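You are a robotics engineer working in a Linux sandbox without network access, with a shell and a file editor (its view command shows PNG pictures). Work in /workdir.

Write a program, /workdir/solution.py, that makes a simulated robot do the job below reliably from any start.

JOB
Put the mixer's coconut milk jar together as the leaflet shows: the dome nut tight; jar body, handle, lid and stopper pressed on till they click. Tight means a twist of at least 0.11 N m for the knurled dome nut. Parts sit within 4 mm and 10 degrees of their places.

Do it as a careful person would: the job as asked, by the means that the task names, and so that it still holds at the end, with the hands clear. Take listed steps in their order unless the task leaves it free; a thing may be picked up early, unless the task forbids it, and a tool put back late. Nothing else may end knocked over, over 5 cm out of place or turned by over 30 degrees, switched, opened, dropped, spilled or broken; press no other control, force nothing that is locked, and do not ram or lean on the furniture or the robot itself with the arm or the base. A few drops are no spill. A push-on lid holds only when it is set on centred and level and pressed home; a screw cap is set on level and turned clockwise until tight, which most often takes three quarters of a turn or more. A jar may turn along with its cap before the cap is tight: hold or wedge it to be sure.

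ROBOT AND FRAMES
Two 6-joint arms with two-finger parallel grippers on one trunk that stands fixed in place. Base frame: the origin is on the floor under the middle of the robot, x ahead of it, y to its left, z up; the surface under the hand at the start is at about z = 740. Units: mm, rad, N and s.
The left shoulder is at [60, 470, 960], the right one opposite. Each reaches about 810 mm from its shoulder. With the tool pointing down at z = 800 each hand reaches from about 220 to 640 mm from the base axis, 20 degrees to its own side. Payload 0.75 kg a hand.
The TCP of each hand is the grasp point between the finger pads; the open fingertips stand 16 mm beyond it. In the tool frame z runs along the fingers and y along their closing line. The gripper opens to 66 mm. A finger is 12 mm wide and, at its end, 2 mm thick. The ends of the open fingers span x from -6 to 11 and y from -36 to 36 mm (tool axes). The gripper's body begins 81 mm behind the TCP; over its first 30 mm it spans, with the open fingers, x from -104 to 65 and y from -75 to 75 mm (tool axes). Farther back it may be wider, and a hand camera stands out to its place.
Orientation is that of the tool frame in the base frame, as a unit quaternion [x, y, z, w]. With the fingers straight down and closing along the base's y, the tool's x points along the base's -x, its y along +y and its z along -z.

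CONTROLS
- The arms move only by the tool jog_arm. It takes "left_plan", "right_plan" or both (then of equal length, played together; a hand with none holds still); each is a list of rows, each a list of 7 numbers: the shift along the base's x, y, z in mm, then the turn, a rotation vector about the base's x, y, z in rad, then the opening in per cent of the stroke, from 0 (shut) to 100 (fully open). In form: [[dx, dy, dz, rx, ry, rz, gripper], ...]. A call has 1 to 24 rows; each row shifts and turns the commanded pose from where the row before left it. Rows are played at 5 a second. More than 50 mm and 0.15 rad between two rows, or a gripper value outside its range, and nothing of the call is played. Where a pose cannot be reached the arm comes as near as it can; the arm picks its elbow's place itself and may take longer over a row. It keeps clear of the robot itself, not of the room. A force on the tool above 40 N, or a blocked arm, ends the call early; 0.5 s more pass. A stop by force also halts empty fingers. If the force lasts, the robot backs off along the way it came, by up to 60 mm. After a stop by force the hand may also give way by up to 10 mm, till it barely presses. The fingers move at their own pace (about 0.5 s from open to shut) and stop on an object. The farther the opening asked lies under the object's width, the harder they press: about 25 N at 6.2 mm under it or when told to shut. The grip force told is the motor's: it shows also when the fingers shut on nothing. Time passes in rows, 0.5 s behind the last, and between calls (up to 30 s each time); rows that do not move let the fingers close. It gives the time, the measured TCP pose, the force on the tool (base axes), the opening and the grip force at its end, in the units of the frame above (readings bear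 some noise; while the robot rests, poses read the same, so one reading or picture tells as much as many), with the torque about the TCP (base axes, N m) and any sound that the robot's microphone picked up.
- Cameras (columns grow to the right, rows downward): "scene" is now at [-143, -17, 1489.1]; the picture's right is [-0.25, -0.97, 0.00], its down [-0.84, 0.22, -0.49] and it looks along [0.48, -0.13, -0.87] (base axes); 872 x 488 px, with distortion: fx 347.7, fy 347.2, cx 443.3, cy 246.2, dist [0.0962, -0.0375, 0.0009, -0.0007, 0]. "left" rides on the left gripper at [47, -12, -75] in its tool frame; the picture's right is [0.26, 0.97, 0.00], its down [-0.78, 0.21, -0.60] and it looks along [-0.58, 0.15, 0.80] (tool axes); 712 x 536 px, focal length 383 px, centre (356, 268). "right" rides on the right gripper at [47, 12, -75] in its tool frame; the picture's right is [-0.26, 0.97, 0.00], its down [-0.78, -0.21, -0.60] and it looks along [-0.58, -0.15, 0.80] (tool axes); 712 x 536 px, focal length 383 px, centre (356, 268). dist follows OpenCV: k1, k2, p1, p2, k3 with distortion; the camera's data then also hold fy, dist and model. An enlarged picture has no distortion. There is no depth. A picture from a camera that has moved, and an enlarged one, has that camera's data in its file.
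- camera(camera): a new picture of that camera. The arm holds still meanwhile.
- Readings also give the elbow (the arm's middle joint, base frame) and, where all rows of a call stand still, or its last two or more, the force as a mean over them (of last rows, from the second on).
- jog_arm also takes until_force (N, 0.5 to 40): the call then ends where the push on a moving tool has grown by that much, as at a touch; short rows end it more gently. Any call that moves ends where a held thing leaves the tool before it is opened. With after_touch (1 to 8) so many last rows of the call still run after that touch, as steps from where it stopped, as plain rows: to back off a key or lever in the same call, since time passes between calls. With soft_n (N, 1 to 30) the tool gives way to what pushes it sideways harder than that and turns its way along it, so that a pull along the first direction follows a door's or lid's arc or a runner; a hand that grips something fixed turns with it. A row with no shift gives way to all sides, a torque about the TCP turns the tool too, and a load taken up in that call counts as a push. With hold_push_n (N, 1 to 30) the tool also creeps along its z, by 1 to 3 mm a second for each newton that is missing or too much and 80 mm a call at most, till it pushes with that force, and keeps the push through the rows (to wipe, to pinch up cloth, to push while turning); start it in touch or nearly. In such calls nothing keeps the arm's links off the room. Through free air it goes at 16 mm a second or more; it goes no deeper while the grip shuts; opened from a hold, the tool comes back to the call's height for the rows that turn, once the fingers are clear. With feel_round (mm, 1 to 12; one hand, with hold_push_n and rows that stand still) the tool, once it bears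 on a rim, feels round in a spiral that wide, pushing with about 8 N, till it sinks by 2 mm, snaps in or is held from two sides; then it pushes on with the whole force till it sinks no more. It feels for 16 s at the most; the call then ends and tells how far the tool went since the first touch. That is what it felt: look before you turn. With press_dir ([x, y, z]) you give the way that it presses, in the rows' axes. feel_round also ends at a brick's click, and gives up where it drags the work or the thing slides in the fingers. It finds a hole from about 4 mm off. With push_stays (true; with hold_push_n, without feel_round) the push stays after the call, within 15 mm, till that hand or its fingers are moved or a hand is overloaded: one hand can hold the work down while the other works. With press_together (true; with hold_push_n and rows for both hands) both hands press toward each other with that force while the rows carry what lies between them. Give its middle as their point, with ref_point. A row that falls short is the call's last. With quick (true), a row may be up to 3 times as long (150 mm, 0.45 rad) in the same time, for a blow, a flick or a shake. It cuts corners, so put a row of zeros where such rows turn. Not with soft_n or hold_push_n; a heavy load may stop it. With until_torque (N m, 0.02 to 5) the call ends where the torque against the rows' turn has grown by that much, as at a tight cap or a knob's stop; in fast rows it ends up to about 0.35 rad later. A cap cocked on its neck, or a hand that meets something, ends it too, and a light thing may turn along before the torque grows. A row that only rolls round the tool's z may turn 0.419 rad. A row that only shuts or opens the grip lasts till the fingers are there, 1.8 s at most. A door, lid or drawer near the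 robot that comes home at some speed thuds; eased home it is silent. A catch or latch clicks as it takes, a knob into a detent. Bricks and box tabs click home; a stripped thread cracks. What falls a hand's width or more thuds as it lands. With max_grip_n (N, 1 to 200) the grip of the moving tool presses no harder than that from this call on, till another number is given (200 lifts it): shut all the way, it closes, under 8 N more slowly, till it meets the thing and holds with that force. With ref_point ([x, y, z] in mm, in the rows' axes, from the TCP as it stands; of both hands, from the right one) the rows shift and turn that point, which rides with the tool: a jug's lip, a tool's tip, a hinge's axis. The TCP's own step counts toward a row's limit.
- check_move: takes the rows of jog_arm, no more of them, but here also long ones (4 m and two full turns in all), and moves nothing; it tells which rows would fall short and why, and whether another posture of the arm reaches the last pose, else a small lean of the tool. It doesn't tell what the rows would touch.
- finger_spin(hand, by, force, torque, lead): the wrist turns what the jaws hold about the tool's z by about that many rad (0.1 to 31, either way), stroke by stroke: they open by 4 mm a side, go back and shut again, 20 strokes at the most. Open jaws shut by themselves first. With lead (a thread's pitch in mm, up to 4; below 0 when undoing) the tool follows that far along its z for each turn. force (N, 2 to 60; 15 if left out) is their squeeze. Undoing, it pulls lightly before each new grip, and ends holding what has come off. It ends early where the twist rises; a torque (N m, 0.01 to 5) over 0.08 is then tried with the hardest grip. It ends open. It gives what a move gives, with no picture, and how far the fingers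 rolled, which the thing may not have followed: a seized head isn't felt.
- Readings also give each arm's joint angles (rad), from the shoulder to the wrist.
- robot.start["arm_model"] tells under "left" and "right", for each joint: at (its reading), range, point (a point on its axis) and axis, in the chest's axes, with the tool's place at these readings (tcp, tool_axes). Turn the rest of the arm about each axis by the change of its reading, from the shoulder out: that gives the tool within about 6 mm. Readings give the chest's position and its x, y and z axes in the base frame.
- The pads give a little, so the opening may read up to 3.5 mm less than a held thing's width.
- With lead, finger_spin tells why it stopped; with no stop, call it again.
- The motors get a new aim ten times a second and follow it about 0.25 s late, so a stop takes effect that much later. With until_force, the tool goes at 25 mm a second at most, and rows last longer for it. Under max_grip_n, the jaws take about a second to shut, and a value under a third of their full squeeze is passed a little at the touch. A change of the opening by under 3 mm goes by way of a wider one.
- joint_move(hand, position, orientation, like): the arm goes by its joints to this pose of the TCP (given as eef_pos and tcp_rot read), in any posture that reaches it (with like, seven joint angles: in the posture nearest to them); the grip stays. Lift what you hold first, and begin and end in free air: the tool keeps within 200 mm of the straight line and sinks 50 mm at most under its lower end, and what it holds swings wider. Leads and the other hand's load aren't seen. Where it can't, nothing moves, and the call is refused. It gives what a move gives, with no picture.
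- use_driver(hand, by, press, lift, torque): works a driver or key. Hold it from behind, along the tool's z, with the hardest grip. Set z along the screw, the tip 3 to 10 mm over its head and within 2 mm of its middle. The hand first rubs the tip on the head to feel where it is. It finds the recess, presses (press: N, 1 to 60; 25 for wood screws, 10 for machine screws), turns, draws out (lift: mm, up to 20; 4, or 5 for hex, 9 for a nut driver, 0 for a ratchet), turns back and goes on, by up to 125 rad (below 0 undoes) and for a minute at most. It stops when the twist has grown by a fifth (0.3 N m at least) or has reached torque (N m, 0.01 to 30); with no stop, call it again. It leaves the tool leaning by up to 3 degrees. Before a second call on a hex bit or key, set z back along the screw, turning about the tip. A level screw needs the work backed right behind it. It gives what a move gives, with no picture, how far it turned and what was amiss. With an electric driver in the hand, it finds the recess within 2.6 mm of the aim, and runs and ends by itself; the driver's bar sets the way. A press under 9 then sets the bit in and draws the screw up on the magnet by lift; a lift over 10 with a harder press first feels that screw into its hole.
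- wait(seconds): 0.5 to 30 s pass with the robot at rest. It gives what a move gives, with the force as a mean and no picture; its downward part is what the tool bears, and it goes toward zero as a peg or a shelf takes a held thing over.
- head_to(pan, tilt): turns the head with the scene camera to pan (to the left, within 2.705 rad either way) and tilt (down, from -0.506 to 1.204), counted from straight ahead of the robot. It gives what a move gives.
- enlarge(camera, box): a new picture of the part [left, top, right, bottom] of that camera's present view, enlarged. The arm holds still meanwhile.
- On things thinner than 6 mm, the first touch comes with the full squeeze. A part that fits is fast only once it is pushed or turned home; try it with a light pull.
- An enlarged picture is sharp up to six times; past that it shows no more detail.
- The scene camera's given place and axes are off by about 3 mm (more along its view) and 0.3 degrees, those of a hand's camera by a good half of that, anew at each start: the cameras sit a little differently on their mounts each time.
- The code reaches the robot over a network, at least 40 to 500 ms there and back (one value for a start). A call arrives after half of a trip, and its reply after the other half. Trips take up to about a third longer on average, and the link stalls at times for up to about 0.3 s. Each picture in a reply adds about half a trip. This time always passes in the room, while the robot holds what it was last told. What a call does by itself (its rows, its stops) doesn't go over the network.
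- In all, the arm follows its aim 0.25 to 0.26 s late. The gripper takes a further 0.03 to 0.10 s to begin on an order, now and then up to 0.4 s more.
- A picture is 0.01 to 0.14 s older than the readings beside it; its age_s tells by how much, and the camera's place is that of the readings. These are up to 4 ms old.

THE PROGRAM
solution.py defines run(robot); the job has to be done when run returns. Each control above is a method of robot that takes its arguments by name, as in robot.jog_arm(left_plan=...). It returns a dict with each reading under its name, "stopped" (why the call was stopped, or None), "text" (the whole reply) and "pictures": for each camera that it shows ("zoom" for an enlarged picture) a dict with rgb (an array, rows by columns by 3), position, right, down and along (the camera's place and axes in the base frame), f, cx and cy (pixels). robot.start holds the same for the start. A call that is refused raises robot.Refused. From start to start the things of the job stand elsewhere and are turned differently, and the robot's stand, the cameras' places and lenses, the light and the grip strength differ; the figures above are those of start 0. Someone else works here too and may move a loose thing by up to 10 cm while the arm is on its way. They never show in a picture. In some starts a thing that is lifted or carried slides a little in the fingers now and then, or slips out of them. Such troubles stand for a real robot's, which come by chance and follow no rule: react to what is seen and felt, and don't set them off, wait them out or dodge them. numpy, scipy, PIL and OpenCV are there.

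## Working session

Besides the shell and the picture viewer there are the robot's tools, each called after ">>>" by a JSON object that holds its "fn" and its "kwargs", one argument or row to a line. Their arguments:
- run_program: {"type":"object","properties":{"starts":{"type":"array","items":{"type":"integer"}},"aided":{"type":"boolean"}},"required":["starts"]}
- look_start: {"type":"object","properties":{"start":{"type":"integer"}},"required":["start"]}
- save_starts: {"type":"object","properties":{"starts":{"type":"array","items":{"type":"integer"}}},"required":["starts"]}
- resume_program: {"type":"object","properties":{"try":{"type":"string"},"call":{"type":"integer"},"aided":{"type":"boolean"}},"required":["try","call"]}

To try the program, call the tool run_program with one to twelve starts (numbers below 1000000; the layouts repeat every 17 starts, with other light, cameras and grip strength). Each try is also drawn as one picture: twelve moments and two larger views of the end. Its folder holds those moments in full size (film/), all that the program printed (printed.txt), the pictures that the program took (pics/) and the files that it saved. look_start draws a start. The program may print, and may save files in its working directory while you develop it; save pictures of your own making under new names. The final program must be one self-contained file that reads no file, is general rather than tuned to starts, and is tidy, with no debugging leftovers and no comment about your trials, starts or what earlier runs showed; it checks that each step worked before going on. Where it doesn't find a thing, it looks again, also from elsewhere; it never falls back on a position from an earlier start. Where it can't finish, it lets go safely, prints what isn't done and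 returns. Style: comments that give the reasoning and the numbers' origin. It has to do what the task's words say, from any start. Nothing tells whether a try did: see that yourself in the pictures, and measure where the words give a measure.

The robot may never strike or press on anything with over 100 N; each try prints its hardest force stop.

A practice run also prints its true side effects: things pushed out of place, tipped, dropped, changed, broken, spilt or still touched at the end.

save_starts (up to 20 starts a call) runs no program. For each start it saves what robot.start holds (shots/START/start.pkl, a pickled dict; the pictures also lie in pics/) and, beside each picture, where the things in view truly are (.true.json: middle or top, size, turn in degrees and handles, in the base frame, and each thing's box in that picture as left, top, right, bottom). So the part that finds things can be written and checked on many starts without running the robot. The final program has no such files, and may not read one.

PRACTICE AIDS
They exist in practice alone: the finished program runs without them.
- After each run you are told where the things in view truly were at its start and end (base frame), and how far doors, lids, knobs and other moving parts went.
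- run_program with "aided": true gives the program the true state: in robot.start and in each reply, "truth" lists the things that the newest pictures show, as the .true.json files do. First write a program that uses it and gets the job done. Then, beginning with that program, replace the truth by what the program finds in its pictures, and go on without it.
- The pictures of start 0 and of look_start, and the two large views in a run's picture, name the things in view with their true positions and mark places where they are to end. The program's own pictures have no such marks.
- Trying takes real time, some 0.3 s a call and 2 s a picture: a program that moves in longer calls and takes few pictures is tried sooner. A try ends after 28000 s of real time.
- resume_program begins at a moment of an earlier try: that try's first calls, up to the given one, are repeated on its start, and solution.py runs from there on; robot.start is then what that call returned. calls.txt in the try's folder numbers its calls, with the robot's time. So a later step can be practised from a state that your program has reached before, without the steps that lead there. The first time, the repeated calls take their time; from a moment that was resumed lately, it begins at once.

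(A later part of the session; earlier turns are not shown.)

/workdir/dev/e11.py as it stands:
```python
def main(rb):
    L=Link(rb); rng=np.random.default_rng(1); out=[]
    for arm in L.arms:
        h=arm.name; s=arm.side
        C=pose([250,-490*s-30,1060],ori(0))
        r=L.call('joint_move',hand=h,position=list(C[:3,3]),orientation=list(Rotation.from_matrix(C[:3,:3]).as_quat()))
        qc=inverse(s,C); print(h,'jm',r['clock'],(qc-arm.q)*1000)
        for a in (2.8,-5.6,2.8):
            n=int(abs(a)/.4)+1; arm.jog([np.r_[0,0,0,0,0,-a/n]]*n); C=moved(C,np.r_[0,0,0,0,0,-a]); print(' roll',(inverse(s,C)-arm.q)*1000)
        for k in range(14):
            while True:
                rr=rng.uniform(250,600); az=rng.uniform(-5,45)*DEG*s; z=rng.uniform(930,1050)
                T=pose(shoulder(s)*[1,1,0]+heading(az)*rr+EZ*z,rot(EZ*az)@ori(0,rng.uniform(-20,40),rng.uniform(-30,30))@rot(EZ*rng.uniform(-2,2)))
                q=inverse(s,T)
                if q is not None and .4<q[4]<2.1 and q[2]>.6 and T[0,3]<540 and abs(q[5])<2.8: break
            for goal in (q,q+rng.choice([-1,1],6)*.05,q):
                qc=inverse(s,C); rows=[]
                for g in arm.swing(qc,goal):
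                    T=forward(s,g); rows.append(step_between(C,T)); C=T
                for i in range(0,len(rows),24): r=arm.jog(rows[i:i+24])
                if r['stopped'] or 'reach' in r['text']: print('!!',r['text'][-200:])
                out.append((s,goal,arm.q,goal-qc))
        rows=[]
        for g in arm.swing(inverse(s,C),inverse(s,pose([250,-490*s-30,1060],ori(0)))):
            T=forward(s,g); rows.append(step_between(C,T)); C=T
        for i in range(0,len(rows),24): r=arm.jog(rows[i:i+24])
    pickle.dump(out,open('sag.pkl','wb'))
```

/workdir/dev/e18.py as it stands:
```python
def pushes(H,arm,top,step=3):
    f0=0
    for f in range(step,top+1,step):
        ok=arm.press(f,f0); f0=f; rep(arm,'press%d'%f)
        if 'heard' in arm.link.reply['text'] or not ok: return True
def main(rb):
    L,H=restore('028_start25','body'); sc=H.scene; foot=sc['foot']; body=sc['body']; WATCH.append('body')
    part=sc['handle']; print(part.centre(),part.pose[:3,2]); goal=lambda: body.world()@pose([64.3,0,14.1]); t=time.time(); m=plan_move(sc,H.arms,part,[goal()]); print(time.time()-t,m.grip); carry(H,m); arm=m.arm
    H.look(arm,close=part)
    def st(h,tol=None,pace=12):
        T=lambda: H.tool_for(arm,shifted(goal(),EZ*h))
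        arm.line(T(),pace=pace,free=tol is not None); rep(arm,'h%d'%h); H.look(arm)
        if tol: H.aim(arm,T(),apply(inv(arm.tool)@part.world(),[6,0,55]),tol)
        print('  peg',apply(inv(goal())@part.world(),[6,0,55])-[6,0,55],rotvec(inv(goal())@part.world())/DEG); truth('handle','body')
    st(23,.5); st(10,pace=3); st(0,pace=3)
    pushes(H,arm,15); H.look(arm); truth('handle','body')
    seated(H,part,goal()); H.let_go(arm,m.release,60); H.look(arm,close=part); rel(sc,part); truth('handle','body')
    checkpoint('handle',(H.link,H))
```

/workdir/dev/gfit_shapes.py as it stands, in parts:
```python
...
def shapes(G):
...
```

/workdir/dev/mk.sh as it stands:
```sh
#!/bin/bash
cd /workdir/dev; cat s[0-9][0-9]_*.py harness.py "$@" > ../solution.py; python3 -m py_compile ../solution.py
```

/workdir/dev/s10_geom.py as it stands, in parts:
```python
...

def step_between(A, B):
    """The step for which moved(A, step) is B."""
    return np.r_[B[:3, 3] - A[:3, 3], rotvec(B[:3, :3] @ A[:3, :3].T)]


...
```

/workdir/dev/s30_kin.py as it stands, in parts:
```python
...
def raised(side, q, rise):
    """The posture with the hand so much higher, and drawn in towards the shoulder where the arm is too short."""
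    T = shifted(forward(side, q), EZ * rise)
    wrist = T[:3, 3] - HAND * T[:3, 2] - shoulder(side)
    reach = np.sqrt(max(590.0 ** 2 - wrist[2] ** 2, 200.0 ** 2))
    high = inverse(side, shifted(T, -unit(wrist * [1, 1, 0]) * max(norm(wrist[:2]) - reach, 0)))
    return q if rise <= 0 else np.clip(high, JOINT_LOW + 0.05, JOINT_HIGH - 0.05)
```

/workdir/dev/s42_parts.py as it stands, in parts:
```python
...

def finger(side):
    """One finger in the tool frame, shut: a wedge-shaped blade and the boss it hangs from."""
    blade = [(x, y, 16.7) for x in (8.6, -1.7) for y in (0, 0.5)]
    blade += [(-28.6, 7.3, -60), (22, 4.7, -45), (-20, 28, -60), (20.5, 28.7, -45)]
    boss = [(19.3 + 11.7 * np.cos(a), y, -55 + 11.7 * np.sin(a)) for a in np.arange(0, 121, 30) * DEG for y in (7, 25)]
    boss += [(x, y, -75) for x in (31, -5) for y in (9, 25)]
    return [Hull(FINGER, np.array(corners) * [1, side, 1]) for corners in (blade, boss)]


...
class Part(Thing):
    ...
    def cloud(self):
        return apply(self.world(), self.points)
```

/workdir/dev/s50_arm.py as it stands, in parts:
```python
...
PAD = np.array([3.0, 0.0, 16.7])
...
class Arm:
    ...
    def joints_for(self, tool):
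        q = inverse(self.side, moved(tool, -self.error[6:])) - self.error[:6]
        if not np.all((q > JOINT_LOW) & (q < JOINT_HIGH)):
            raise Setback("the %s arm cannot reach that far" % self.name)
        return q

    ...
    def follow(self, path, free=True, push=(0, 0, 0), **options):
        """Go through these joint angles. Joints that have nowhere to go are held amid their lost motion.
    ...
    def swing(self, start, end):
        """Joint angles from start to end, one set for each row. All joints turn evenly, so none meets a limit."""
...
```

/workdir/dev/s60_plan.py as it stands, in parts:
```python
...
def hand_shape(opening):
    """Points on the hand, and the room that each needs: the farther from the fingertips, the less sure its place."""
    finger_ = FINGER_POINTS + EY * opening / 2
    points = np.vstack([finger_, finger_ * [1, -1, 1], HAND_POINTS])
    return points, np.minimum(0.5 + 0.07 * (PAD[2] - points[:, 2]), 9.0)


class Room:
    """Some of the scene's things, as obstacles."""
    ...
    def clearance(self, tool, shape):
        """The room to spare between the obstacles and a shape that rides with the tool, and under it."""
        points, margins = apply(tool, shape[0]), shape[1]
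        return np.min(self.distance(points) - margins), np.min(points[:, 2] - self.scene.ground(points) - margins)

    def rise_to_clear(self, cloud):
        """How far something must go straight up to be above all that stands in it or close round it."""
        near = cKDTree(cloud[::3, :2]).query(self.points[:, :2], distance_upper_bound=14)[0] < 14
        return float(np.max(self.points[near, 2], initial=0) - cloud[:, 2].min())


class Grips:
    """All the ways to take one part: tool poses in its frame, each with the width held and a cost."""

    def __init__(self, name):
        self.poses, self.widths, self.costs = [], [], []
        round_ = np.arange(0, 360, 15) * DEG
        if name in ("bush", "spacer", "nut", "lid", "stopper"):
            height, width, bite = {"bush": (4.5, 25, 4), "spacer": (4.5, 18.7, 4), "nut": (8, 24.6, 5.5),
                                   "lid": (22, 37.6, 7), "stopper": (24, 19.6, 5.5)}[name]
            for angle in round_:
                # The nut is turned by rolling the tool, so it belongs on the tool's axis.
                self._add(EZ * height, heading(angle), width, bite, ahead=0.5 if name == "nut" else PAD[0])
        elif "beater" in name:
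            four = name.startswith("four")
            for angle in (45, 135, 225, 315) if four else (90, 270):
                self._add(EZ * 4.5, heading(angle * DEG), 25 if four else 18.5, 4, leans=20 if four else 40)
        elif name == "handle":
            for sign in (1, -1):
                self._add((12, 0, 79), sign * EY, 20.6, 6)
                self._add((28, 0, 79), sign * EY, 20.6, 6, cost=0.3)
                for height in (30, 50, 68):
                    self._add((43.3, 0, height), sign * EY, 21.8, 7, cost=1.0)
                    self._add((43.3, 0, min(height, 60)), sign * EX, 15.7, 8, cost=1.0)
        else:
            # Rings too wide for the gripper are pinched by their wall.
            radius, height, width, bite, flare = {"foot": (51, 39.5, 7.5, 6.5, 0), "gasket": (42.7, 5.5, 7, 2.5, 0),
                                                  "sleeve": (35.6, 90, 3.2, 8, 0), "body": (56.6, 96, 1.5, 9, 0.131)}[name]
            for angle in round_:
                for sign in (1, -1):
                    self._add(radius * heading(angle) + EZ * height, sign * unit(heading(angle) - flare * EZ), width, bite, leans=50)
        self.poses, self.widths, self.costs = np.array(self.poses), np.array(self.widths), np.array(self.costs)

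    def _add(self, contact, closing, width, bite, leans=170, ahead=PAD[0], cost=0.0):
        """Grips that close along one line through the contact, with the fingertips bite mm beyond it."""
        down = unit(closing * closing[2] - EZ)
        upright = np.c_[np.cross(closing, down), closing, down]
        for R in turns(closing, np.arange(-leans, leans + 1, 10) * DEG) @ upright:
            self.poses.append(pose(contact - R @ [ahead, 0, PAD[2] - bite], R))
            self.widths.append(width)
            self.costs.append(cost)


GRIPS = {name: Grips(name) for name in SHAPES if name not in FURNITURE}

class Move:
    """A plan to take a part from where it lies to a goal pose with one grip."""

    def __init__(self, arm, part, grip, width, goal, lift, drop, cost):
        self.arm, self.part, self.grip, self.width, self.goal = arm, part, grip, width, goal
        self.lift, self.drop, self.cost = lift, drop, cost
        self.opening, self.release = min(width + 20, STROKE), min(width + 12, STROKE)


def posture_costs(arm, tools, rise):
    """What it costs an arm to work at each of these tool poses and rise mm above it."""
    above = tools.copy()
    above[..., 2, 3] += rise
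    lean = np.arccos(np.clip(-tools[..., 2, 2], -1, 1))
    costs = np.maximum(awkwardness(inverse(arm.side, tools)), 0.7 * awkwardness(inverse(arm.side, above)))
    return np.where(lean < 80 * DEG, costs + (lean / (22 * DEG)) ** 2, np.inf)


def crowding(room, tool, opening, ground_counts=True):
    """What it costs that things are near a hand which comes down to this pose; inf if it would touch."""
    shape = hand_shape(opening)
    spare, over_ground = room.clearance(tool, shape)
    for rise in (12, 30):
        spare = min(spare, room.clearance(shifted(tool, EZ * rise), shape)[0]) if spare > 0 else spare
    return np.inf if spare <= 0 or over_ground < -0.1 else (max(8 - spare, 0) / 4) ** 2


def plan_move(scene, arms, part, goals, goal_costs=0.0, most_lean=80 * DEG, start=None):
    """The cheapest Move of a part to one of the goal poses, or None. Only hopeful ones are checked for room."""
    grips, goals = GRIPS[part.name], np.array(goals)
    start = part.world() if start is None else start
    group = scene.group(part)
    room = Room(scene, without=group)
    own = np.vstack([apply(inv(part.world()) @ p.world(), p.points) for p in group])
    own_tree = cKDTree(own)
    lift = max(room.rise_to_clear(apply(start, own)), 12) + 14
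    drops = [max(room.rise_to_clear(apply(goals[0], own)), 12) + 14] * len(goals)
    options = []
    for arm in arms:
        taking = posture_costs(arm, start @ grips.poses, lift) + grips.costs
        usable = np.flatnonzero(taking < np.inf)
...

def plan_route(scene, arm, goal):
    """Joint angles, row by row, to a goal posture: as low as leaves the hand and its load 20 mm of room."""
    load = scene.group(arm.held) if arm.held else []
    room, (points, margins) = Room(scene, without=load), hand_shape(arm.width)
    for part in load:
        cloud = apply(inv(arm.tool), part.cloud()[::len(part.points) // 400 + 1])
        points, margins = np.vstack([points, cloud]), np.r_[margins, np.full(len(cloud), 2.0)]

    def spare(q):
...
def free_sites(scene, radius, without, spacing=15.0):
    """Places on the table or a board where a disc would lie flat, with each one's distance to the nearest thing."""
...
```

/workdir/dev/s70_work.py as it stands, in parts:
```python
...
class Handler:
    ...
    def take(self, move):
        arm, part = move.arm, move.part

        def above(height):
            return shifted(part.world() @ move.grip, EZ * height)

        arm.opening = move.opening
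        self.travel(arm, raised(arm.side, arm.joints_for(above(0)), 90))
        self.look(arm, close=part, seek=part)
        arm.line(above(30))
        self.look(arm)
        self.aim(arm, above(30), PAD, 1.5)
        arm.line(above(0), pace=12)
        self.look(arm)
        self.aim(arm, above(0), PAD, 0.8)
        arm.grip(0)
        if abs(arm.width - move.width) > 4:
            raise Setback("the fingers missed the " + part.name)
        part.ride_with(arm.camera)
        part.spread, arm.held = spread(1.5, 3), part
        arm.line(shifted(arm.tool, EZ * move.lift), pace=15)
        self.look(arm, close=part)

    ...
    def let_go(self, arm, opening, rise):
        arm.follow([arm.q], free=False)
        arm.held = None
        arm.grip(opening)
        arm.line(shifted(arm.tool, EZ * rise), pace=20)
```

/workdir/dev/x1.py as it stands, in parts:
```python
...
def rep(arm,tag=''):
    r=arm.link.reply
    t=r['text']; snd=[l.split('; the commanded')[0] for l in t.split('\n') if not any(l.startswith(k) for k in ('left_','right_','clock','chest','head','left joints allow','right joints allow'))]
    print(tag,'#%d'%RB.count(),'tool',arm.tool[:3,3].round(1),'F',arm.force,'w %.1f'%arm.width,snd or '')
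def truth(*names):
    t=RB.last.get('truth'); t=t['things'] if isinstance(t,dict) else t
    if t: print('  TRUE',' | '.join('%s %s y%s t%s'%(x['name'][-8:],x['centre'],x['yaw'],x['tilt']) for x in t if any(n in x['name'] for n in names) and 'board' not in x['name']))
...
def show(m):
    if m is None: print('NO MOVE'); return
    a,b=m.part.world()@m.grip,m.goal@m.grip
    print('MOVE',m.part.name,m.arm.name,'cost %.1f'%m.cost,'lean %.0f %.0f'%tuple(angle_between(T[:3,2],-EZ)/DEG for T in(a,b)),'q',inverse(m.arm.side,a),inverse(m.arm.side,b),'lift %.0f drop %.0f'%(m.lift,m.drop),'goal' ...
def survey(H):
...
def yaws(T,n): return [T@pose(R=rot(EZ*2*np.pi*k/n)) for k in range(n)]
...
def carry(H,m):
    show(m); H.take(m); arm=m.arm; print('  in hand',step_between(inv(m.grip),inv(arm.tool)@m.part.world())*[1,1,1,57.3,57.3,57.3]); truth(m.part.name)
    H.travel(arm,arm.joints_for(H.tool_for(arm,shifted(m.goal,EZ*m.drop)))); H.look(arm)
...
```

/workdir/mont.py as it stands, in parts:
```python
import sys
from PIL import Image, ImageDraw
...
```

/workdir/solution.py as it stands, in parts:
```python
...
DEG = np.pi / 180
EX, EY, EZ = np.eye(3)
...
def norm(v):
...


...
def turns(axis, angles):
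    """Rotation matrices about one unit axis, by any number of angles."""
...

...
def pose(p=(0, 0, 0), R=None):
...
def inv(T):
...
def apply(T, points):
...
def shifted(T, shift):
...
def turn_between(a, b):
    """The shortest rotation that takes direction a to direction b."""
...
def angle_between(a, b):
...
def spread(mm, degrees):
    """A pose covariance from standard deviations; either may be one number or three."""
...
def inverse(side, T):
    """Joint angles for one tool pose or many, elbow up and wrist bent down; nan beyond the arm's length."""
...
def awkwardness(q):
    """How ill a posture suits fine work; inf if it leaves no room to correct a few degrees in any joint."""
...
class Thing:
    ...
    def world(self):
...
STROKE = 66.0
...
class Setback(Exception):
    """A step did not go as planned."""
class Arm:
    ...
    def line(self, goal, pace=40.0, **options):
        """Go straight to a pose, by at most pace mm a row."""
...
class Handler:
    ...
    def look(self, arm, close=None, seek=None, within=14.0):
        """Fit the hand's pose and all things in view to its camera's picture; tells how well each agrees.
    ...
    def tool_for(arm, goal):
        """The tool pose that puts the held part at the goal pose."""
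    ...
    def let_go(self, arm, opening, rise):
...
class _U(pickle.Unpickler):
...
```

```bash
cd /workdir/dev && python3 - <<'E'
s=open('s60_plan.py').read()
i=s.index('class Move:'); j=s.index('def plan_route')
s=s[:i]+'''class Move:
    """A plan to take a part from where it lies to a pose with one grip; final if that pose is one of its goals."""

    def __init__(self, arm, part, grip, width, goal, lift, drop, final):
        self.arm, self.part, self.grip, self.width, self.goal = arm, part, grip, width, goal
        self.lift, self.drop, self.final = lift, drop, final
        self.opening, self.release = min(width + 20, STROKE), min(width + 12, STROKE)


class Planner:
    """Finds the cheapest chain of moves that brings a part to one of some goal poses.

    Where no grip suits both ends, because the part lies on its side or only the
    other arm reaches it, the chain leads over rests on the table.
    """
    MOVE_COST = 7.0

    def __init__(self, scene, arms, part):
        self.scene, self.arms, self.part, self.grips = scene, arms, part, GRIPS[part.name]
        group = scene.group(part)
        self.room = Room(scene, without=group)
        self.own = np.vstack([apply(inv(part.world()) @ p.world(), p.points) for p in group])
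        self.own_tree = cKDTree(self.own)
        self.shapes = {width: hand_shape(min(width + 20, STROKE)) for width in set(self.grips.widths)}
        self.fouled, self.checked = {}, {}

    def rise(self, T):
        """How far above a pose the part is free to move sideways."""
        return max(self.room.rise_to_clear(apply(T, self.own)), 12) + 14

    def posture_costs(self, poses, rise, lean_scale):
        """For poses that differ by turn and place only: the cost of each arm and grip, obstacles aside."""
        costs = np.full((len(poses), len(self.arms), len(self.grips.poses)), np.inf, np.float32)
        tools = poses[0] @ self.grips.poses
        lean = np.arccos(np.clip(-tools[:, 2, 2], -1, 1))
        points, margins = self.shapes[max(self.shapes)]
        lowest = (tools[:, 2, :3] @ points.T - margins).min(axis=1) + tools[:, 2, 3]
        ground = min(apply(poses[0], self.own)[:, 2].min(), self.scene.ground(poses[0, :3, 3]))
        usable = np.flatnonzero((lean < 75 * DEG) & (lowest > ground - 2))
        tools = poses[:, None] @ self.grips.poses[usable]
        above = tools + rise * np.outer(np.eye(4)[2], np.eye(4)[3])
        for k, arm in enumerate(self.arms):
            costs[:, k, usable] = (np.maximum(awkwardness(inverse(arm.side, tools)), 0.7 * awkwardness(inverse(arm.side, above)))
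                                   + (lean[usable] / lean_scale) ** 2 + self.grips.costs[usable])
        return costs

    def crowding(self, T, index):
        """What it costs that things are near a hand which comes down to this grip; inf if it would touch."""
        grip, width = self.grips.poses[index], self.grips.widths[index]
        points, margins = shape = self.shapes[width]
        if index not in self.fouled:
            self.fouled[index] = np.min(self.own_tree.query(apply(grip, points), distance_upper_bound=10)[0] - 0.5 * margins) < 1
        tool = T @ grip
        key = ((tool[:3] * [20, 20, 20, 1] + 0.01).round().astype(int).tobytes(), width)
        if key not in self.checked and not self.fouled[index]:
            spare, over_ground = self.room.clearance(tool, shape)
            for rise in (12, 30):
                spare = min(spare, self.room.clearance(shifted(tool, EZ * rise), shape)[0]) if spare > 0 else spare
            self.checked[key] = np.inf if spare <= 0 or over_ground < -0.3 else (max(8 - spare, 0) / 4) ** 2
        return np.inf if self.fouled[index] else self.checked[key]

    def rests(self):
        """For each way up that the part can be set down: its poses at some roomy sites, turned every way."""
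        sites, spare = free_sites(self.scene, self.part.radius, self.scene.group(self.part))
        chosen = []
        for k in np.argsort(0.12 * np.linalg.norm(sites[:, :2] - [340, -40], axis=1) - np.minimum(spare, 60)):
            if len(chosen) < 20 and all(norm(sites[k] - other) > 50 for other in chosen):
                chosen.append(sites[k])
        families = []
        for up in SET_DOWN.get(self.part.name, [EZ]) if chosen else []:
            R = turn_between(up, EZ)
            middle = R @ self.part.middle
            lying = pose([-middle[0], -middle[1], -(self.own @ R[2]).min()], R)
            families.append(np.array([pose(site, yaw) @ lying for site in chosen for yaw in turns(EZ, np.arange(12) * 30 * DEG)]))
        return families

    def plan(self, goals, goal_costs=0.0, lean_scale=20 * DEG):
        """The first Move of the cheapest chain, and that chain's cost. lean_scale is the lean that costs 1 at the goal."""
        poses = np.array([self.part.world()] + list(goals))
        ends = len(poses)
        costs = np.concatenate([self.posture_costs(poses[:1], self.rise(poses[0]), 26 * DEG),
                                self.posture_costs(poses[1:], self.rise(poses[1]), lean_scale)])
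        costs[costs > 25] = np.inf
        values = np.r_[np.inf, np.ones(ends - 1) * goal_costs]
        for node, index in zip(*np.nonzero(np.isfinite(costs).any(axis=1))):
            costs[node, :, index] += self.crowding(poses[node], index)
        chain, cost = self._cheapest(costs, values)
        if cost > 2 * self.MOVE_COST + np.min(values):
            families = self.rests()
            poses = np.concatenate([poses] + families)
            costs = np.concatenate([costs] + [self.posture_costs(family, 30, 26 * DEG) for family in families])
            values, done = np.r_[values, np.full(len(poses) - ends, np.inf)], set()
            for _ in range(400):
                chain, cost = self._cheapest(costs, values)
                unchecked = {(node, index) for a, _, index, b in chain for node in (a, b) if node >= ends} - done
                if not unchecked:
                    break
                for node, index in unchecked:
                    crowding = self.crowding(poses[node], index)
                    costs[slice(None) if self.fouled[index] else node, :, index] += crowding
                done |= unchecked
        if not chain:
            raise Setback("no hand has a way to bring the %s to its place" % self.part.name)
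        self.chain = [(self.arms[k].name, poses[a], poses[b], index) for a, k, index, b in chain]
        _, k, index, node = chain[0]
        return Move(self.arms[k], self.part, self.grips.poses[index], self.grips.widths[index], poses[node],
                    self.rise(poses[0]), self.rise(poses[node]), node < ends), cost

    def _cheapest(self, costs, values):
        """Work back from the goals, a move at a time; gives (from, arm, grip, to) for each move from pose 0."""
        flat, rounds, best = costs.reshape(len(costs), -1), [], ([], np.inf)
        for _ in range(4):
            if best[1] < (len(rounds) + 1) * self.MOVE_COST:
                break
            landing = flat + values[:, None].astype(np.float32)
            taking = flat + landing.min(axis=0)
            rounds.append((taking.argmin(axis=1), landing.argmin(axis=0)))
            values = taking.min(axis=1) + self.MOVE_COST
            if values[0] < best[1]:
                chain, node = [], 0
                for holds, targets in rounds[::-1]:
                    chain.append((node, *divmod(holds[node], costs.shape[2]), targets[holds[node]]))
                    node = chain[-1][-1]
                best = (chain, values[0])
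        return best


'''+s[j:]
open('s60_plan.py','w').write(s)
s=open('s42_parts.py').read()
s=s.replace('''

def finger(side):''','''# Those of its rests on which a part is steady enough to be set down for a new grip.
SET_DOWN = {"nut": [EZ, EX], "stopper": [EZ, (0.87, 0, -0.49)], "handle": [EY, -EY, (0.86, 0, 0.51)],
            "bush": [EZ], "sleeve": [EZ, EX]}


def finger(side):''')
open('s42_parts.py','w').write(s)
s=open('x1.py').read()
s=s.replace("'cost %.1f'%m.cost,","'final',m.final,")
s+='''
def plan(H,part,goals,**k):
    t=time.time(); P=Planner(H.scene,H.arms,part); m,c=P.plan(goals,**k); L=lambda T,i: round(angle_between((T@P.grips.poses[i])[:3,2],-EZ)/DEG)
    print('plan %.1fs cost %.1f'%(time.time()-t,c),[(n,L(a,i),L(b,i),b[:2,3].round().tolist(),b[2,:3].round(1).tolist()) for n,a,b,i in P.chain]); return m
def set_down(H,m):
    arm,part=m.arm,m.part
    arm.line(H.tool_for(arm,shifted(m.goal,-EZ*1.5)),pace=6,free=False); rep(arm,'down')
    part.rides_with=None; part.pose=m.goal; part.spread=spread(3,5); H.let_go(arm,m.release,40); H.look(arm,close=part,seek=part); truth(part.name)
'''
open('x1.py','w').write(s)
s=open('e18.py').read()
s=s.replace("t=time.time(); m=plan_move(sc,H.arms,part,[goal()]); print(time.time()-t,m.grip); carry(H,m); arm=m.arm","""
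    while True:
        m=plan(H,part,[goal()]); carry(H,m); arm=m.arm
        if m.final: break
        set_down(H,m)""")
open('e18.py','w').write(s)
E
./mk.sh x1.py e18.py; cat > p2.py <<'E'
import sys,types
src=open('/workdir/solution.py').read(); exec(src)
class R: pass
n,(L,H)=None,(None,None)
RB=None
n,(L,H)=_U(open('/workdir/runs/028_start25/cp_body.pkl','rb')).load(); sc=H.scene; body=sc['body']
plan(H,sc['handle'],[body.world()@pose([64.3,0,14.1])])
plan(H,sc['handle'],[body.world()@pose([64.3,0,14.1])],lean_scale=12*DEG)
plan(H,sc['lid'],yaws(body.world()@pose([0,0,96.3]),24))
plan(H,sc['stopper'],yaws(body.world()@pose([0,0,116]),24))
st=sc['stopper']; st.pose=pose([500,-250,760],turn_between((0.87, 0, -0.49),EZ)); st.pose[2,3]+=740-st.cloud()[:,2].min()
plan(H,sc['stopper'],yaws(body.world()@pose([0,0,116]),24))
st=sc['nut']; st.pose=pose([560,-171,760],turn_between(-EZ,EZ))
plan(H,st,yaws(pose([400,-130,813]),24),lean_scale=1*DEG)
E
python3 p2.py
```

```text
Traceback (most recent call last):
  File "/workdir/dev/p2.py", line 7, in <module>
    plan(H,sc['handle'],[body.world()@pose([64.3,0,14.1])])
    ~~~~^^^^^^^^^^^^^^^^^^^^^^^^^^^^^^^^^^^^^^^^^^^^^^^^^^^
  File "<string>", line 1595, in plan
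  File "<string>", line 1322, in plan
Setback: no hand has a way to bring the handle to its place
```

```bash
cd /workdir/dev && cat > p3.py <<'E'
exec(open('/workdir/solution.py').read()); RB=None
n,(L,H)=_U(open('/workdir/runs/028_start25/cp_body.pkl','rb')).load(); sc=H.scene; body=sc['body']; h=sc['handle']
P=Planner(sc,H.arms,h); G=body.world()@pose([64.3,0,14.1])
print(h.cloud()[:,2].min(),h.pose)
for T in (h.world(),G):
    c=P.posture_costs(T[None],P.rise(T),26*DEG)[0]; ok=np.flatnonzero(np.isfinite(c).any(0)); print(P.rise(T),len(ok))
    for i in ok[np.argsort(c.min(0)[ok])][:10]: print(i,c[:,i],P.crowding(T,i),P.fouled[i],P.room.clearance(T@P.grips.poses[i],P.shapes[P.grips.widths[i]]))
E
python3 p3.py; wc -l ../solution.py
```

```text
738.7855613510527 [[  0.21  -0.02  -0.98 608.71]
 [ -0.98  -0.01  -0.21 -31.93]
 [ -0.01   1.    -0.02 751.84]
 [  0.     0.     0.     1.  ]]
26 19
549 [1.71  inf] inf True (np.float64(21.0), np.float64(-0.10957823892545093))
255 [1.79  inf] inf True (np.float64(21.0), np.float64(0.25190502284146987))
185 [1.89  inf] 0.0 False (np.float64(21.0), np.float64(0.45996908433232875))
479 [1.89  inf] 0.0 False (np.float64(21.0), np.float64(0.09848582256540794))
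408 [2.56  inf] 0.0 False (np.float64(21.0), np.float64(0.19165776947409086))
478 [2.66  inf] 0.0 False (np.float64(21.0), np.float64(-0.2244703535076269))
116 [2.68  inf] 0.0 False (np.float64(21.0), np.float64(0.7095472558930851))
548 [2.73  inf] inf True (np.float64(21.0), np.float64(-0.43253441499848577))
186 [2.79  inf] inf True (np.float64(21.0), np.float64(0.29341913291136734))
256 [2.86  inf] inf True (np.float64(21.0), np.float64(0.08535507142050847))
104.88110498415949 213
297 [0.01  inf] 0.022208206378300357 False (np.float64(7.403903277938214), np.float64(124.63425940179798))
17 [0.13  inf] 0.0 False (np.float64(9.145860730065149), np.float64(124.63173093182047))
296 [0.15  inf] 0.0 False (np.float64(9.309325232676903), np.float64(123.70848116518448))
298 [0.16  inf] 0.9383184968170856 False (np.float64(4.125326342893718), np.float64(123.86000583664475))
18 [0.26  inf] 0.0 False (np.float64(9.263698813259097), np.float64(123.87963763456924))
16 [0.29  inf] 0.260439156903561 False (np.float64(5.958670406216337), np.float64(123.68386925358573))
332 [0.31  inf] 0.0 False (np.float64(12.462252890605084), np.float64(124.6747149214383))
52 [0.43  inf] 0.0 False (np.float64(11.829639086364194), np.float64(124.67218645146068))
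331 [0.46  inf] 0.0 False (np.float64(12.033889245219893), np.float64(123.7489366848248))
333 [0.46  inf] 0.0 False (np.float64(12.348905676122863), np.float64(123.90046135628495))
1622 ../solution.py
```

```bash
cd /workdir/dev && python3 - <<'E'
s=open('s60_plan.py').read()
old=s[s.index('    def rise_to_clear'):s.index('class Grips')]
new='''    def rise_to_clear(self, cloud):
        """How far something must go straight up to be above all that stands in it or within 12 mm of it."""
        def cells(points):
            return tuple(np.clip((points[:, :2] + [0, 900]) // 4, 0, 449).astype(int).T)

        heights = np.zeros((450, 450), np.float32)
        np.maximum.at(heights, cells(self.points), self.points[:, 2])
        return float(np.max(cv2.dilate(heights, np.ones((7, 7)))[cells(cloud)] - cloud[:, 2]))


'''
open('s60_plan.py','w').write(s.replace(old,new))
E
./mk.sh x1.py e18.py; cat > p3.py <<'E'
exec(open('/workdir/solution.py').read()); RB=None
n,(L,H)=_U(open('/workdir/runs/028_start25/cp_body.pkl','rb')).load(); sc=H.scene; body=sc['body']; h=sc['handle']
P=Planner(sc,H.arms,h); G=body.world()@pose([64.3,0,14.1])
print(P.rise(G))
for F in P.rests():
    c=P.posture_costs(F,30,26*DEG); print(len(F),F[0,:3,3],np.isfinite(c).any((0,1)).sum(),np.flatnonzero(np.isfinite(c).any((0,1)))[:40])
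    for i in np.flatnonzero(np.isfinite(c).any((0,1)))[:6]: print(i,P.crowding(F[0],i),P.fouled[i],P.room.clearance(F[0]@P.grips.poses[i],P.shapes[P.grips.widths[i]]))
E
python3 p3.py
```

```text
49.93141782078908
180 [454.3  -2.  750.9] 60 [108 109 110 111 112 113 114 115 116 117 178 179 180 181 182 183 184 185 186 187 248 249 250 251 252 253 254 255 256 257 406 407 408 409 410 411 412 413 414 415]
108 inf False (np.float64(21.0), np.float64(-3.4307953716728976))
109 0.0 False (np.float64(21.0), np.float64(0.41491879692887323))
110 0.0 False (np.float64(21.0), np.float64(0.4717967697245058))
111 0.0 False (np.float64(21.0), np.float64(0.8303381737586051))
112 0.0 False (np.float64(21.0), np.float64(1.4796489099007886))
113 0.0 False (np.float64(21.0), np.float64(2.3999999999999773))
180 [454.3 -88.  750.9] 60 [126 127 128 129 130 131 132 133 134 135 196 197 198 199 200 201 202 203 204 205 266 267 268 269 270 271 272 273 274 275 388 389 390 391 392 393 394 395 396 397]
126 inf True (np.float64(21.0), np.float64(-3.4307953716730113))
127 0.0 False (np.float64(21.0), np.float64(0.41491879692887323))
128 0.0 False (np.float64(21.0), np.float64(0.4717967697245058))
129 0.0 False (np.float64(21.0), np.float64(0.8303381737586051))
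130 0.0 False (np.float64(21.0), np.float64(1.4796489099007886))
131 0.0 False (np.float64(21.0), np.float64(2.3999999999999773))
180 [503.93 -45.   710.42] 143 [ 17  18  19  20  21  22  23  24  25  26  27  51  52  53  54  55  56  57  58  59  60  61  62  63  87  88  89  90  91  92  93  94  95  96  97 157 158 159 160 161]
17 inf False (np.float64(-8.789705515507542), np.float64(3.1834839839046394))
18 inf False (np.float64(-8.725593638008073), np.float64(12.076105654489652))
19 inf False (np.float64(-8.319179258655437), np.float64(12.09337350387807))
20 inf False (np.float64(-8.303143721585183), np.float64(12.36720140588045))
21 inf False (np.float64(-7.5822762226343), np.float64(12.889269238257725))
22 inf False (np.float64(-4.027599183135006), np.float64(13.643714234102504))
```

```bash
cd /workdir/dev && cat >> p3.py <<'E'
c=P.posture_costs(G[None],P.rise(G),20*DEG)[0]
for i in [116,117,126,127,186,187,196,197,256,257,266,267,396,397,406,407]: print(i,c[:,i],P.crowding(G,i),P.fouled[i],P.room.clearance(G@P.grips.poses[i],P.shapes[P.grips.widths[i]]),inverse(1,G@P.grips.poses[i]))
E
python3 p3.py | tail -16;  python3 p2.py
```

```text
116 [10.07   inf] inf False (np.float64(-0.8295340515672924), np.float64(62.54245894733123)) [ 0.62  0.89  1.3   0.57  1.85 -2.6 ]
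117 [7.33  inf] inf True (np.float64(-2.118157246414707), np.float64(72.00793246888225)) [ 0.64  0.78  1.41  0.5   1.69 -2.6 ]
126 [5.08  inf] inf True (np.float64(-2.4931400467424614), np.float64(72.41693733811667)) [ 1.24  0.33  2.2  -1.14  0.75 -0.95]
127 [7.31  inf] inf False (np.float64(-0.36283745798154676), np.float64(52.452685067264)) [ 1.32  0.39  2.23 -1.35  0.88 -0.68]
186 [10.07   inf] inf True (np.float64(-0.8583390676607074), np.float64(82.54226874146258)) [ 0.62  0.85  1.3   0.58  1.88 -2.58]
187 [7.33  inf] inf True (np.float64(-0.9095362037897816), np.float64(92.0077422630136)) [ 0.64  0.74  1.4   0.5   1.73 -2.58]
196 [5.07  inf] inf True (np.float64(-0.6478988302563626), np.float64(92.4167471322479)) [ 1.24  0.27  2.2  -1.08  0.78 -1.03]
197 [7.31  inf] inf True (np.float64(-0.8658430101605372), np.float64(72.45249486139535)) [ 1.32  0.33  2.23 -1.3   0.89 -0.76]
256 [10.07   inf] inf True (np.float64(-0.6458002415930169), np.float64(92.54217363852814)) [ 0.62  0.83  1.3   0.58  1.89 -2.57]
257 [7.33  inf] inf True (np.float64(-0.3656175814218796), np.float64(102.00764716007927)) [ 0.64  0.72  1.4   0.5   1.74 -2.57]
266 [5.06  inf] inf True (np.float64(-0.6546110212395286), np.float64(102.41665202931358)) [ 1.24  0.24  2.19 -1.05  0.79 -1.07]
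267 [7.31  inf] inf True (np.float64(-0.7200580861836734), np.float64(82.45239975846091)) [ 1.32  0.3   2.23 -1.27  0.9  -0.8 ]
396 [10.2  inf] inf False (np.float64(-0.8295340515673046), np.float64(61.82544689908383)) [ 1.37  0.47  2.24 -1.48  1.03  2.64]
397 [7.42  inf] inf True (np.float64(-2.1181572464149134), np.float64(72.02407692571092)) [ 1.31  0.38  2.23 -1.34  0.87  2.44]
406 [4.97  inf] inf True (np.float64(-2.493140046742462), np.float64(72.40761240475695)) [0.67 0.69 1.5  0.42 1.53 0.56]
407 [7.2 inf] inf False (np.float64(-0.3628374579815583), np.float64(53.61901724632567)) [0.64 0.8  1.39 0.49 1.69 0.54]Traceback (most recent call last):
  File "/workdir/dev/p2.py", line 7, in <module>
    plan(H,sc['handle'],[body.world()@pose([64.3,0,14.1])])
    ~~~~^^^^^^^^^^^^^^^^^^^^^^^^^^^^^^^^^^^^^^^^^^^^^^^^^^^
  File "<string>", line 1599, in plan
  File "<string>", line 1326, in plan
Setback: no hand has a way to bring the handle to its place
```

```bash
cd /workdir/dev && sed -i 's/(lean < 75 \* DEG)/(lean < 95 * DEG)/' s60_plan.py && ./mk.sh x1.py e18.py && cat > p3.py <<'E'
exec(open('/workdir/solution.py').read()); RB=None
n,(L,H)=_U(open('/workdir/runs/028_start25/cp_body.pkl','rb')).load(); sc=H.scene; body=sc['body']; h=sc['handle']
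P=Planner(sc,H.arms,h); G=body.world()@pose([64.3,0,14.1])
c=P.posture_costs(G[None],P.rise(G),20*DEG)[0]
for i in [113,114,115,128,129,130,183,184,185,198,199,200,393,394,395,408,409,410]: print(i,c[:,i],P.crowding(G,i),P.fouled[i],np.array(P.room.clearance(G@P.grips.poses[i],P.shapes[P.grips.widths[i]])),inverse(1,G@P.grips.poses[i]))
E
python3 p3.py
```

```text
113 [inf inf] inf False [ 8.01 12.09] [ 0.58  1.21  1.02  0.85  2.27 -2.5 ]
114 [inf inf] inf False [ 4.92 28.8 ] [ 0.59  1.11  1.1   0.74  2.14 -2.55]
115 [13.31   inf] inf False [ 2.07 45.21] [ 0.6   1.    1.2   0.65  2.   -2.59]
128 [10.07   inf] inf False [-0.06 24.28] [ 1.38  0.49  2.24 -1.48  1.04 -0.49]
129 [inf inf] inf False [ 3.97 -2.39] [ 1.43  0.6   2.23 -1.56  1.21 -0.34]
130 [inf inf] inf False [  6.97 -26.77] [ 1.46  0.72  2.19 -1.61  1.38 -0.24]
183 [inf inf] inf False [-0.11 32.09] [ 0.58  1.16  1.05  0.86  2.28 -2.48]
184 [inf inf] inf False [-0.34 48.8 ] [ 0.59  1.06  1.12  0.75  2.16 -2.53]
185 [inf inf] inf False [-0.82 65.21] [ 0.6   0.95  1.21  0.66  2.02 -2.57]
198 [10.07   inf] inf False [-0.51 44.28] [ 1.38  0.42  2.25 -1.45  1.04 -0.56]
199 [13.33   inf] inf False [-0.67 17.6 ] [ 1.43  0.53  2.24 -1.54  1.21 -0.4 ]
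200 [inf inf] inf False [-0.25 -6.78] [ 1.46  0.65  2.21 -1.61  1.38 -0.29]
393 [inf inf] inf False [ 8.01 11.33] [ 1.47  0.82  2.15 -1.65  1.56  2.97]
394 [inf inf] inf False [ 4.92 28.16] [ 1.45  0.7   2.2  -1.62  1.38  2.89]
395 [13.48   inf] inf False [ 2.07 44.52] [ 1.42  0.58  2.23 -1.56  1.21  2.78]
408 [9.94  inf] inf False [-0.06 25.41] [0.61 0.91 1.28 0.57 1.85 0.53]
409 [13.18   inf] inf False [ 3.97 -1.35] [0.6  1.02 1.18 0.65 2.   0.55]
410 [inf inf] inf False [  6.97 -25.84] [0.59 1.13 1.09 0.74 2.14 0.58]
```

```bash
cd /workdir/dev && python3 - <<'E'
s=open('s60_plan.py').read()
s=s.replace("self.poses, self.widths, self.costs = [], [], []","self.poses, self.widths, self.openings, self.costs = [], [], [], []")
s=s.replace("""                    self._add((43.3, 0, min(height, 60)), sign * EX, 15.7, 8, cost=1.0)""","""                for height in (18, 34, 50):
                    self._add((43.3, 0, height), sign * EX, 15.7, 7, cost=1.0, gap=5)""")
s=s.replace("ahead=PAD[0], cost=0.0):","ahead=PAD[0], cost=0.0, gap=9):")
s=s.replace("            self.widths.append(width)\n","            self.widths.append(width)\n            self.openings.append(width + 2 * gap)\n")
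s=s.replace("""    def __init__(self, arm, part, grip, width, goal, lift, drop, final):
        self.arm, self.part, self.grip, self.width, self.goal = arm, part, grip, width, goal
        self.lift, self.drop, self.final = lift, drop, final
        self.opening, self.release = min(width + 20, STROKE), min(width + 12, STROKE)
""","""    def __init__(self, arm, part, index, goal, lift, drop, final):
        self.arm, self.part, self.goal, self.lift, self.drop, self.final = arm, part, goal, lift, drop, final
        grips = GRIPS[part.name]
        self.grip, self.width, self.opening = grips.poses[index], grips.widths[index], grips.openings[index]
        self.release = self.width + 10
""")
s=s.replace("self.shapes = {width: hand_shape(min(width + 20, STROKE)) for width in set(self.grips.widths)}","self.shapes = {opening: hand_shape(opening) for opening in {*self.grips.widths, *self.grips.openings}}")
s=s.replace("""        grip, width = self.grips.poses[index], self.grips.widths[index]
        points, margins = shape = self.shapes[width]
""","""        grip, width = self.grips.poses[index], self.grips.widths[index]
        points, margins = shape = self.shapes[self.grips.openings[index]]
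""")
s=s.replace("""            for rise in (12, 30):
                spare = min(spare, self.room.clearance(shifted(tool, EZ * rise), shape)[0]) if spare > 0 else spare
""","""            # The open hand comes and goes along its fingers; the shut one lifts and lowers the part.
            for other, on_way in ((backed(tool, 14), shape), (backed(tool, 30), shape), (shifted(tool, EZ * 22), self.shapes[width])):
                spare = min(spare, self.room.clearance(other, on_way)[0]) if spare > 0 else spare
""")
s=s.replace("return Move(self.arms[k], self.part, self.grips.poses[index], self.grips.widths[index], poses[node],\n                    self.rise","return Move(self.arms[k], self.part, index, poses[node], self.rise")
open('s60_plan.py','w').write(s)
s=open('s10_geom.py').read()
s=s.replace('''def step_between(A, B):''','''def backed(tool, distance):
    return shifted(tool, -distance * tool[:3, 2])


def step_between(A, B):''')
open('s10_geom.py','w').write(s)
s=open('s70_work.py').read()
s=s.replace("return shifted(part.world() @ move.grip, EZ * height)","return backed(part.world() @ move.grip, height)")
s=s.replace("raised(arm.side, arm.joints_for(above(0)), 90)","raised(arm.side, arm.joints_for(above(30)), 60)")
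s=s.replace("arm.line(shifted(arm.tool, EZ * rise), pace=20)","arm.line(backed(arm.tool, 30), pace=15)\n        arm.follow(arm.swing(arm.q, raised(arm.side, arm.q, rise)))")
open('s70_work.py','w').write(s)
E
./mk.sh x1.py e18.py; python3 p2.py
```

```text
plan 1.6s cost 20.9 [('right', 31, 60, [302.0, -123.0], [0.0, 0.0, 1.0])]
plan 1.3s cost 33.1 [('right', 41, 50, [302.0, -123.0], [0.0, 0.0, 1.0])]
plan 4.0s cost 7.6 [('left', 10, 10, [304.0, -59.0], [-0.0, 0.0, 1.0])]
plan 4.1s cost 7.4 [('right', 0, 0, [304.0, -59.0], [-0.0, -0.0, 1.0])]Traceback (most recent call last):
  File "/workdir/dev/p2.py", line 12, in <module>
    plan(H,sc['stopper'],yaws(body.world()@pose([0,0,116]),24))
    ~~~~^^^^^^^^^^^^^^^^^^^^^^^^^^^^^^^^^^^^^^^^^^^^^^^^^^^^^^^
  File "<string>", line 1607, in plan
  File "<string>", line 1334, in plan
Setback: no hand has a way to bring the stopper to its place
```

>>> {"fn": "resume_program", "kwargs": {
  "try": "028_start25",
  "call": 128,
  "aided": true
}}

```text
start 25: the program ran to its end; ended at 233 s after 36 calls; force stops 0; side effects: mj handle on the floor; picture: runs/030_start25/film.png
truly, at the start (base frame, mm): jar foot middle [372.0, -122.0, 779.0], turned 171.0 degrees; black seal bush middle [321.0, -266.0, 763.0], turned -89.0 degrees; four-armed beater middle [324.0, -396.0, 763.0], turned -89.0 degrees; brass spacer middle [386.0, -265.0, 763.0], turned -89.0 degrees; two-armed beater middle [404.0, -395.0, 763.0], turned -89.0 degrees; red gasket middle [564.0, -287.0, 756.0], turned 166.0 degrees; filter sleeve middle [590.0, 282.0, 796.0], turned -92.0 degrees; knurled dome nut middle [550.0, -171.0, 750.0], turned -98.0 degrees; jar body middle [563.0, 150.0, 804.0], turned -16.0 degrees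; jar handle middle [575.0, -65.0, 751.0], turned -76.0 degrees; milk jar lid middle [371.0, 224.0, 767.0], turned -93.0 degrees; white stopper middle [363.0, -488.0, 756.0], turned 54.0 degrees; beater parts board middle [423.0, -339.0, 753.0], turned -89.0 degrees; jar parts board middle [443.0, 155.0, 788.0], turned -93.0 degrees
truly, at the end (base frame, mm): jar foot middle [308.0, -56.0, 779.0], turned 177.0 degrees; black seal bush middle [321.0, -266.0, 763.0], turned -89.0 degrees; four-armed beater middle [324.0, -396.0, 763.0], turned -89.0 degrees; brass spacer middle [386.0, -265.0, 763.0], turned -89.0 degrees; two-armed beater middle [404.0, -395.0, 763.0], turned -89.0 degrees; red gasket middle [307.0, -56.0, 774.0], turned -145.0 degrees; filter sleeve middle [308.0, -54.0, 819.0], turned -78.0 degrees; jar body middle [306.0, -66.0, 831.0], turned -99.0 degrees; jar handle middle [-238.0, -354.0, 15.0], turned 53.0 degrees; milk jar lid middle [371.0, 224.0, 767.0], turned -93.0 degrees; white stopper middle [363.0, -488.0, 756.0], turned 54.0 degrees; beater parts board middle [423.0, -339.0, 753.0], turned -89.0 degrees; jar parts board middle [443.0, 155.0, 788.0], turned -93.0 degrees; jar leaflet middle [778.0, -64.0, 873.0], turned -92.0 degrees
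[572.03 -66.11 750.71] [-0.98 -0.21 -0.02]
plan 1.6s cost 20.9 [('right', 31, 60, [302.0, -123.0], [0.0, 0.0, 1.0])]
MOVE handle right final True lean 31 60 q [ 0.7   1.09  0.87 -0.37  0.72  0.71] [0.61 0.93 1.27 0.56 1.83 0.52] lift 26 drop 50 goal [ 302. -123.  792.]
 look 1 #132 tool 1.4mm 0.3d | handle 0.60/129 1.4mm 2.3d
 look 2 #134 tool 2.0mm 0.2d | 
 look 3 #138 tool 0.4mm 0.1d | 
 look 4 #143 tool 0.1mm 0.1d | handle 0.22/255 0.8mm 0.9d
  in hand [ 0.09 -0.31  0.59 -0.73  0.25  0.9 ]
  TRUE r handle [576.0, -65.0, 755.0] y-76.0 t96
 look 5 #145 tool 1.4mm 0.5d | body 0.62/73 0.1mm 1.2d | handle 0.30/108 0.5mm 2.0d
 look 6 #147 tool 0.6mm 0.2d | body 0.63/153 0.3mm 0.2d | handle 0.31/218 0.4mm 1.0d
h23 #148 tool [ 305.4 -165.8  835.8] F [1.3 0.9 1.5] w 14.8 
 look 7 #149 tool 0.2mm 0.1d | foot 0.66/13 0.9mm 0.4d | body 0.53/78 0.0mm 0.4d | handle 0.35/90 0.2mm 0.2d
  peg [ 0.35 -0.28 20.52] [ 0.71 -0.38  0.11]
  TRUE jar body [306.0, -66.0, 831.0] y-98.0 t0 | r handle [281.0, -145.0, 855.0] y-95.0 t4
h10 #152 tool [ 306.9 -163.   828.8] F [-8.4 -5.4  9.1] w 14.9 
 look 8 #153 tool 0.1mm 0.0d | foot 0.91/17 0.2mm 0.6d | body 0.56/74 0.2mm 0.4d | handle 0.39/92 0.6mm 1.7d
  peg [-0.81  0.5  16.82] [-1.    2.67 -0.99]
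  TRUE jar body [306.0, -66.0, 831.0] y-98.0 t0 | r handle [281.0, -143.0, 852.0] y-94.0 t5
h0 #154 tool [ 307.8 -160.6  826.8] F [-7.1 -6.1 16.3] w 15.1 
 look 9 #155 tool 0.0mm 0.0d | foot 0.78/16 0.1mm 0.3d | body 0.59/78 0.1mm 0.2d | handle 0.36/91 0.6mm 1.7d
  peg [-2.71  0.2  14.44] [-1.3   3.79 -0.7 ]
  TRUE jar body [306.0, -66.0, 831.0] y-98.0 t0 | r handle [282.0, -142.0, 851.0] y-94.0 t6
press3 #156 tool [ 307.9 -161.4  826.5] F [-3.6 -1.3 11.3] w 15.1 
press6 #157 tool [ 310.3 -168.6  814.4] F [-4.  -2.8  1.9] w 0.3 ['stopped in row 2 (right hand): the held thing left the tool']
 look 10 #158 tool 0.5mm 0.0d | foot 0.80/57 1.2mm 2.2d | body 0.76/48 0.3mm 0.6d | handle 0.00/68 0.0mm 0.0d
  TRUE jar body [306.0, -66.0, 831.0] y-99.0 t0 | r handle [173.0, -372.0, 512.0] y-125.0 t74
 look 11 #164 tool 0.7mm 0.2d | body 0.56/133 0.3mm 1.0d | handle 0.03/235 0.1mm 0.4d
  rel handle [-64.9   0.9  53.8] tilt [ 0.8 -0.7] yaw -0.9
  TRUE jar body [306.0, -66.0, 831.0] y-99.0 t0 | r handle [-238.0, -354.0, 15.0] y53.0 t59
[cp handle call 164]
```

```bash
cd /workdir/runs/030_start25 && python3 /workdir/mont.py /workdir/pics/m.png 2 0.62 look001.jpg look003.jpg look004.jpg look006.jpg
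```

```text
(no output)
```

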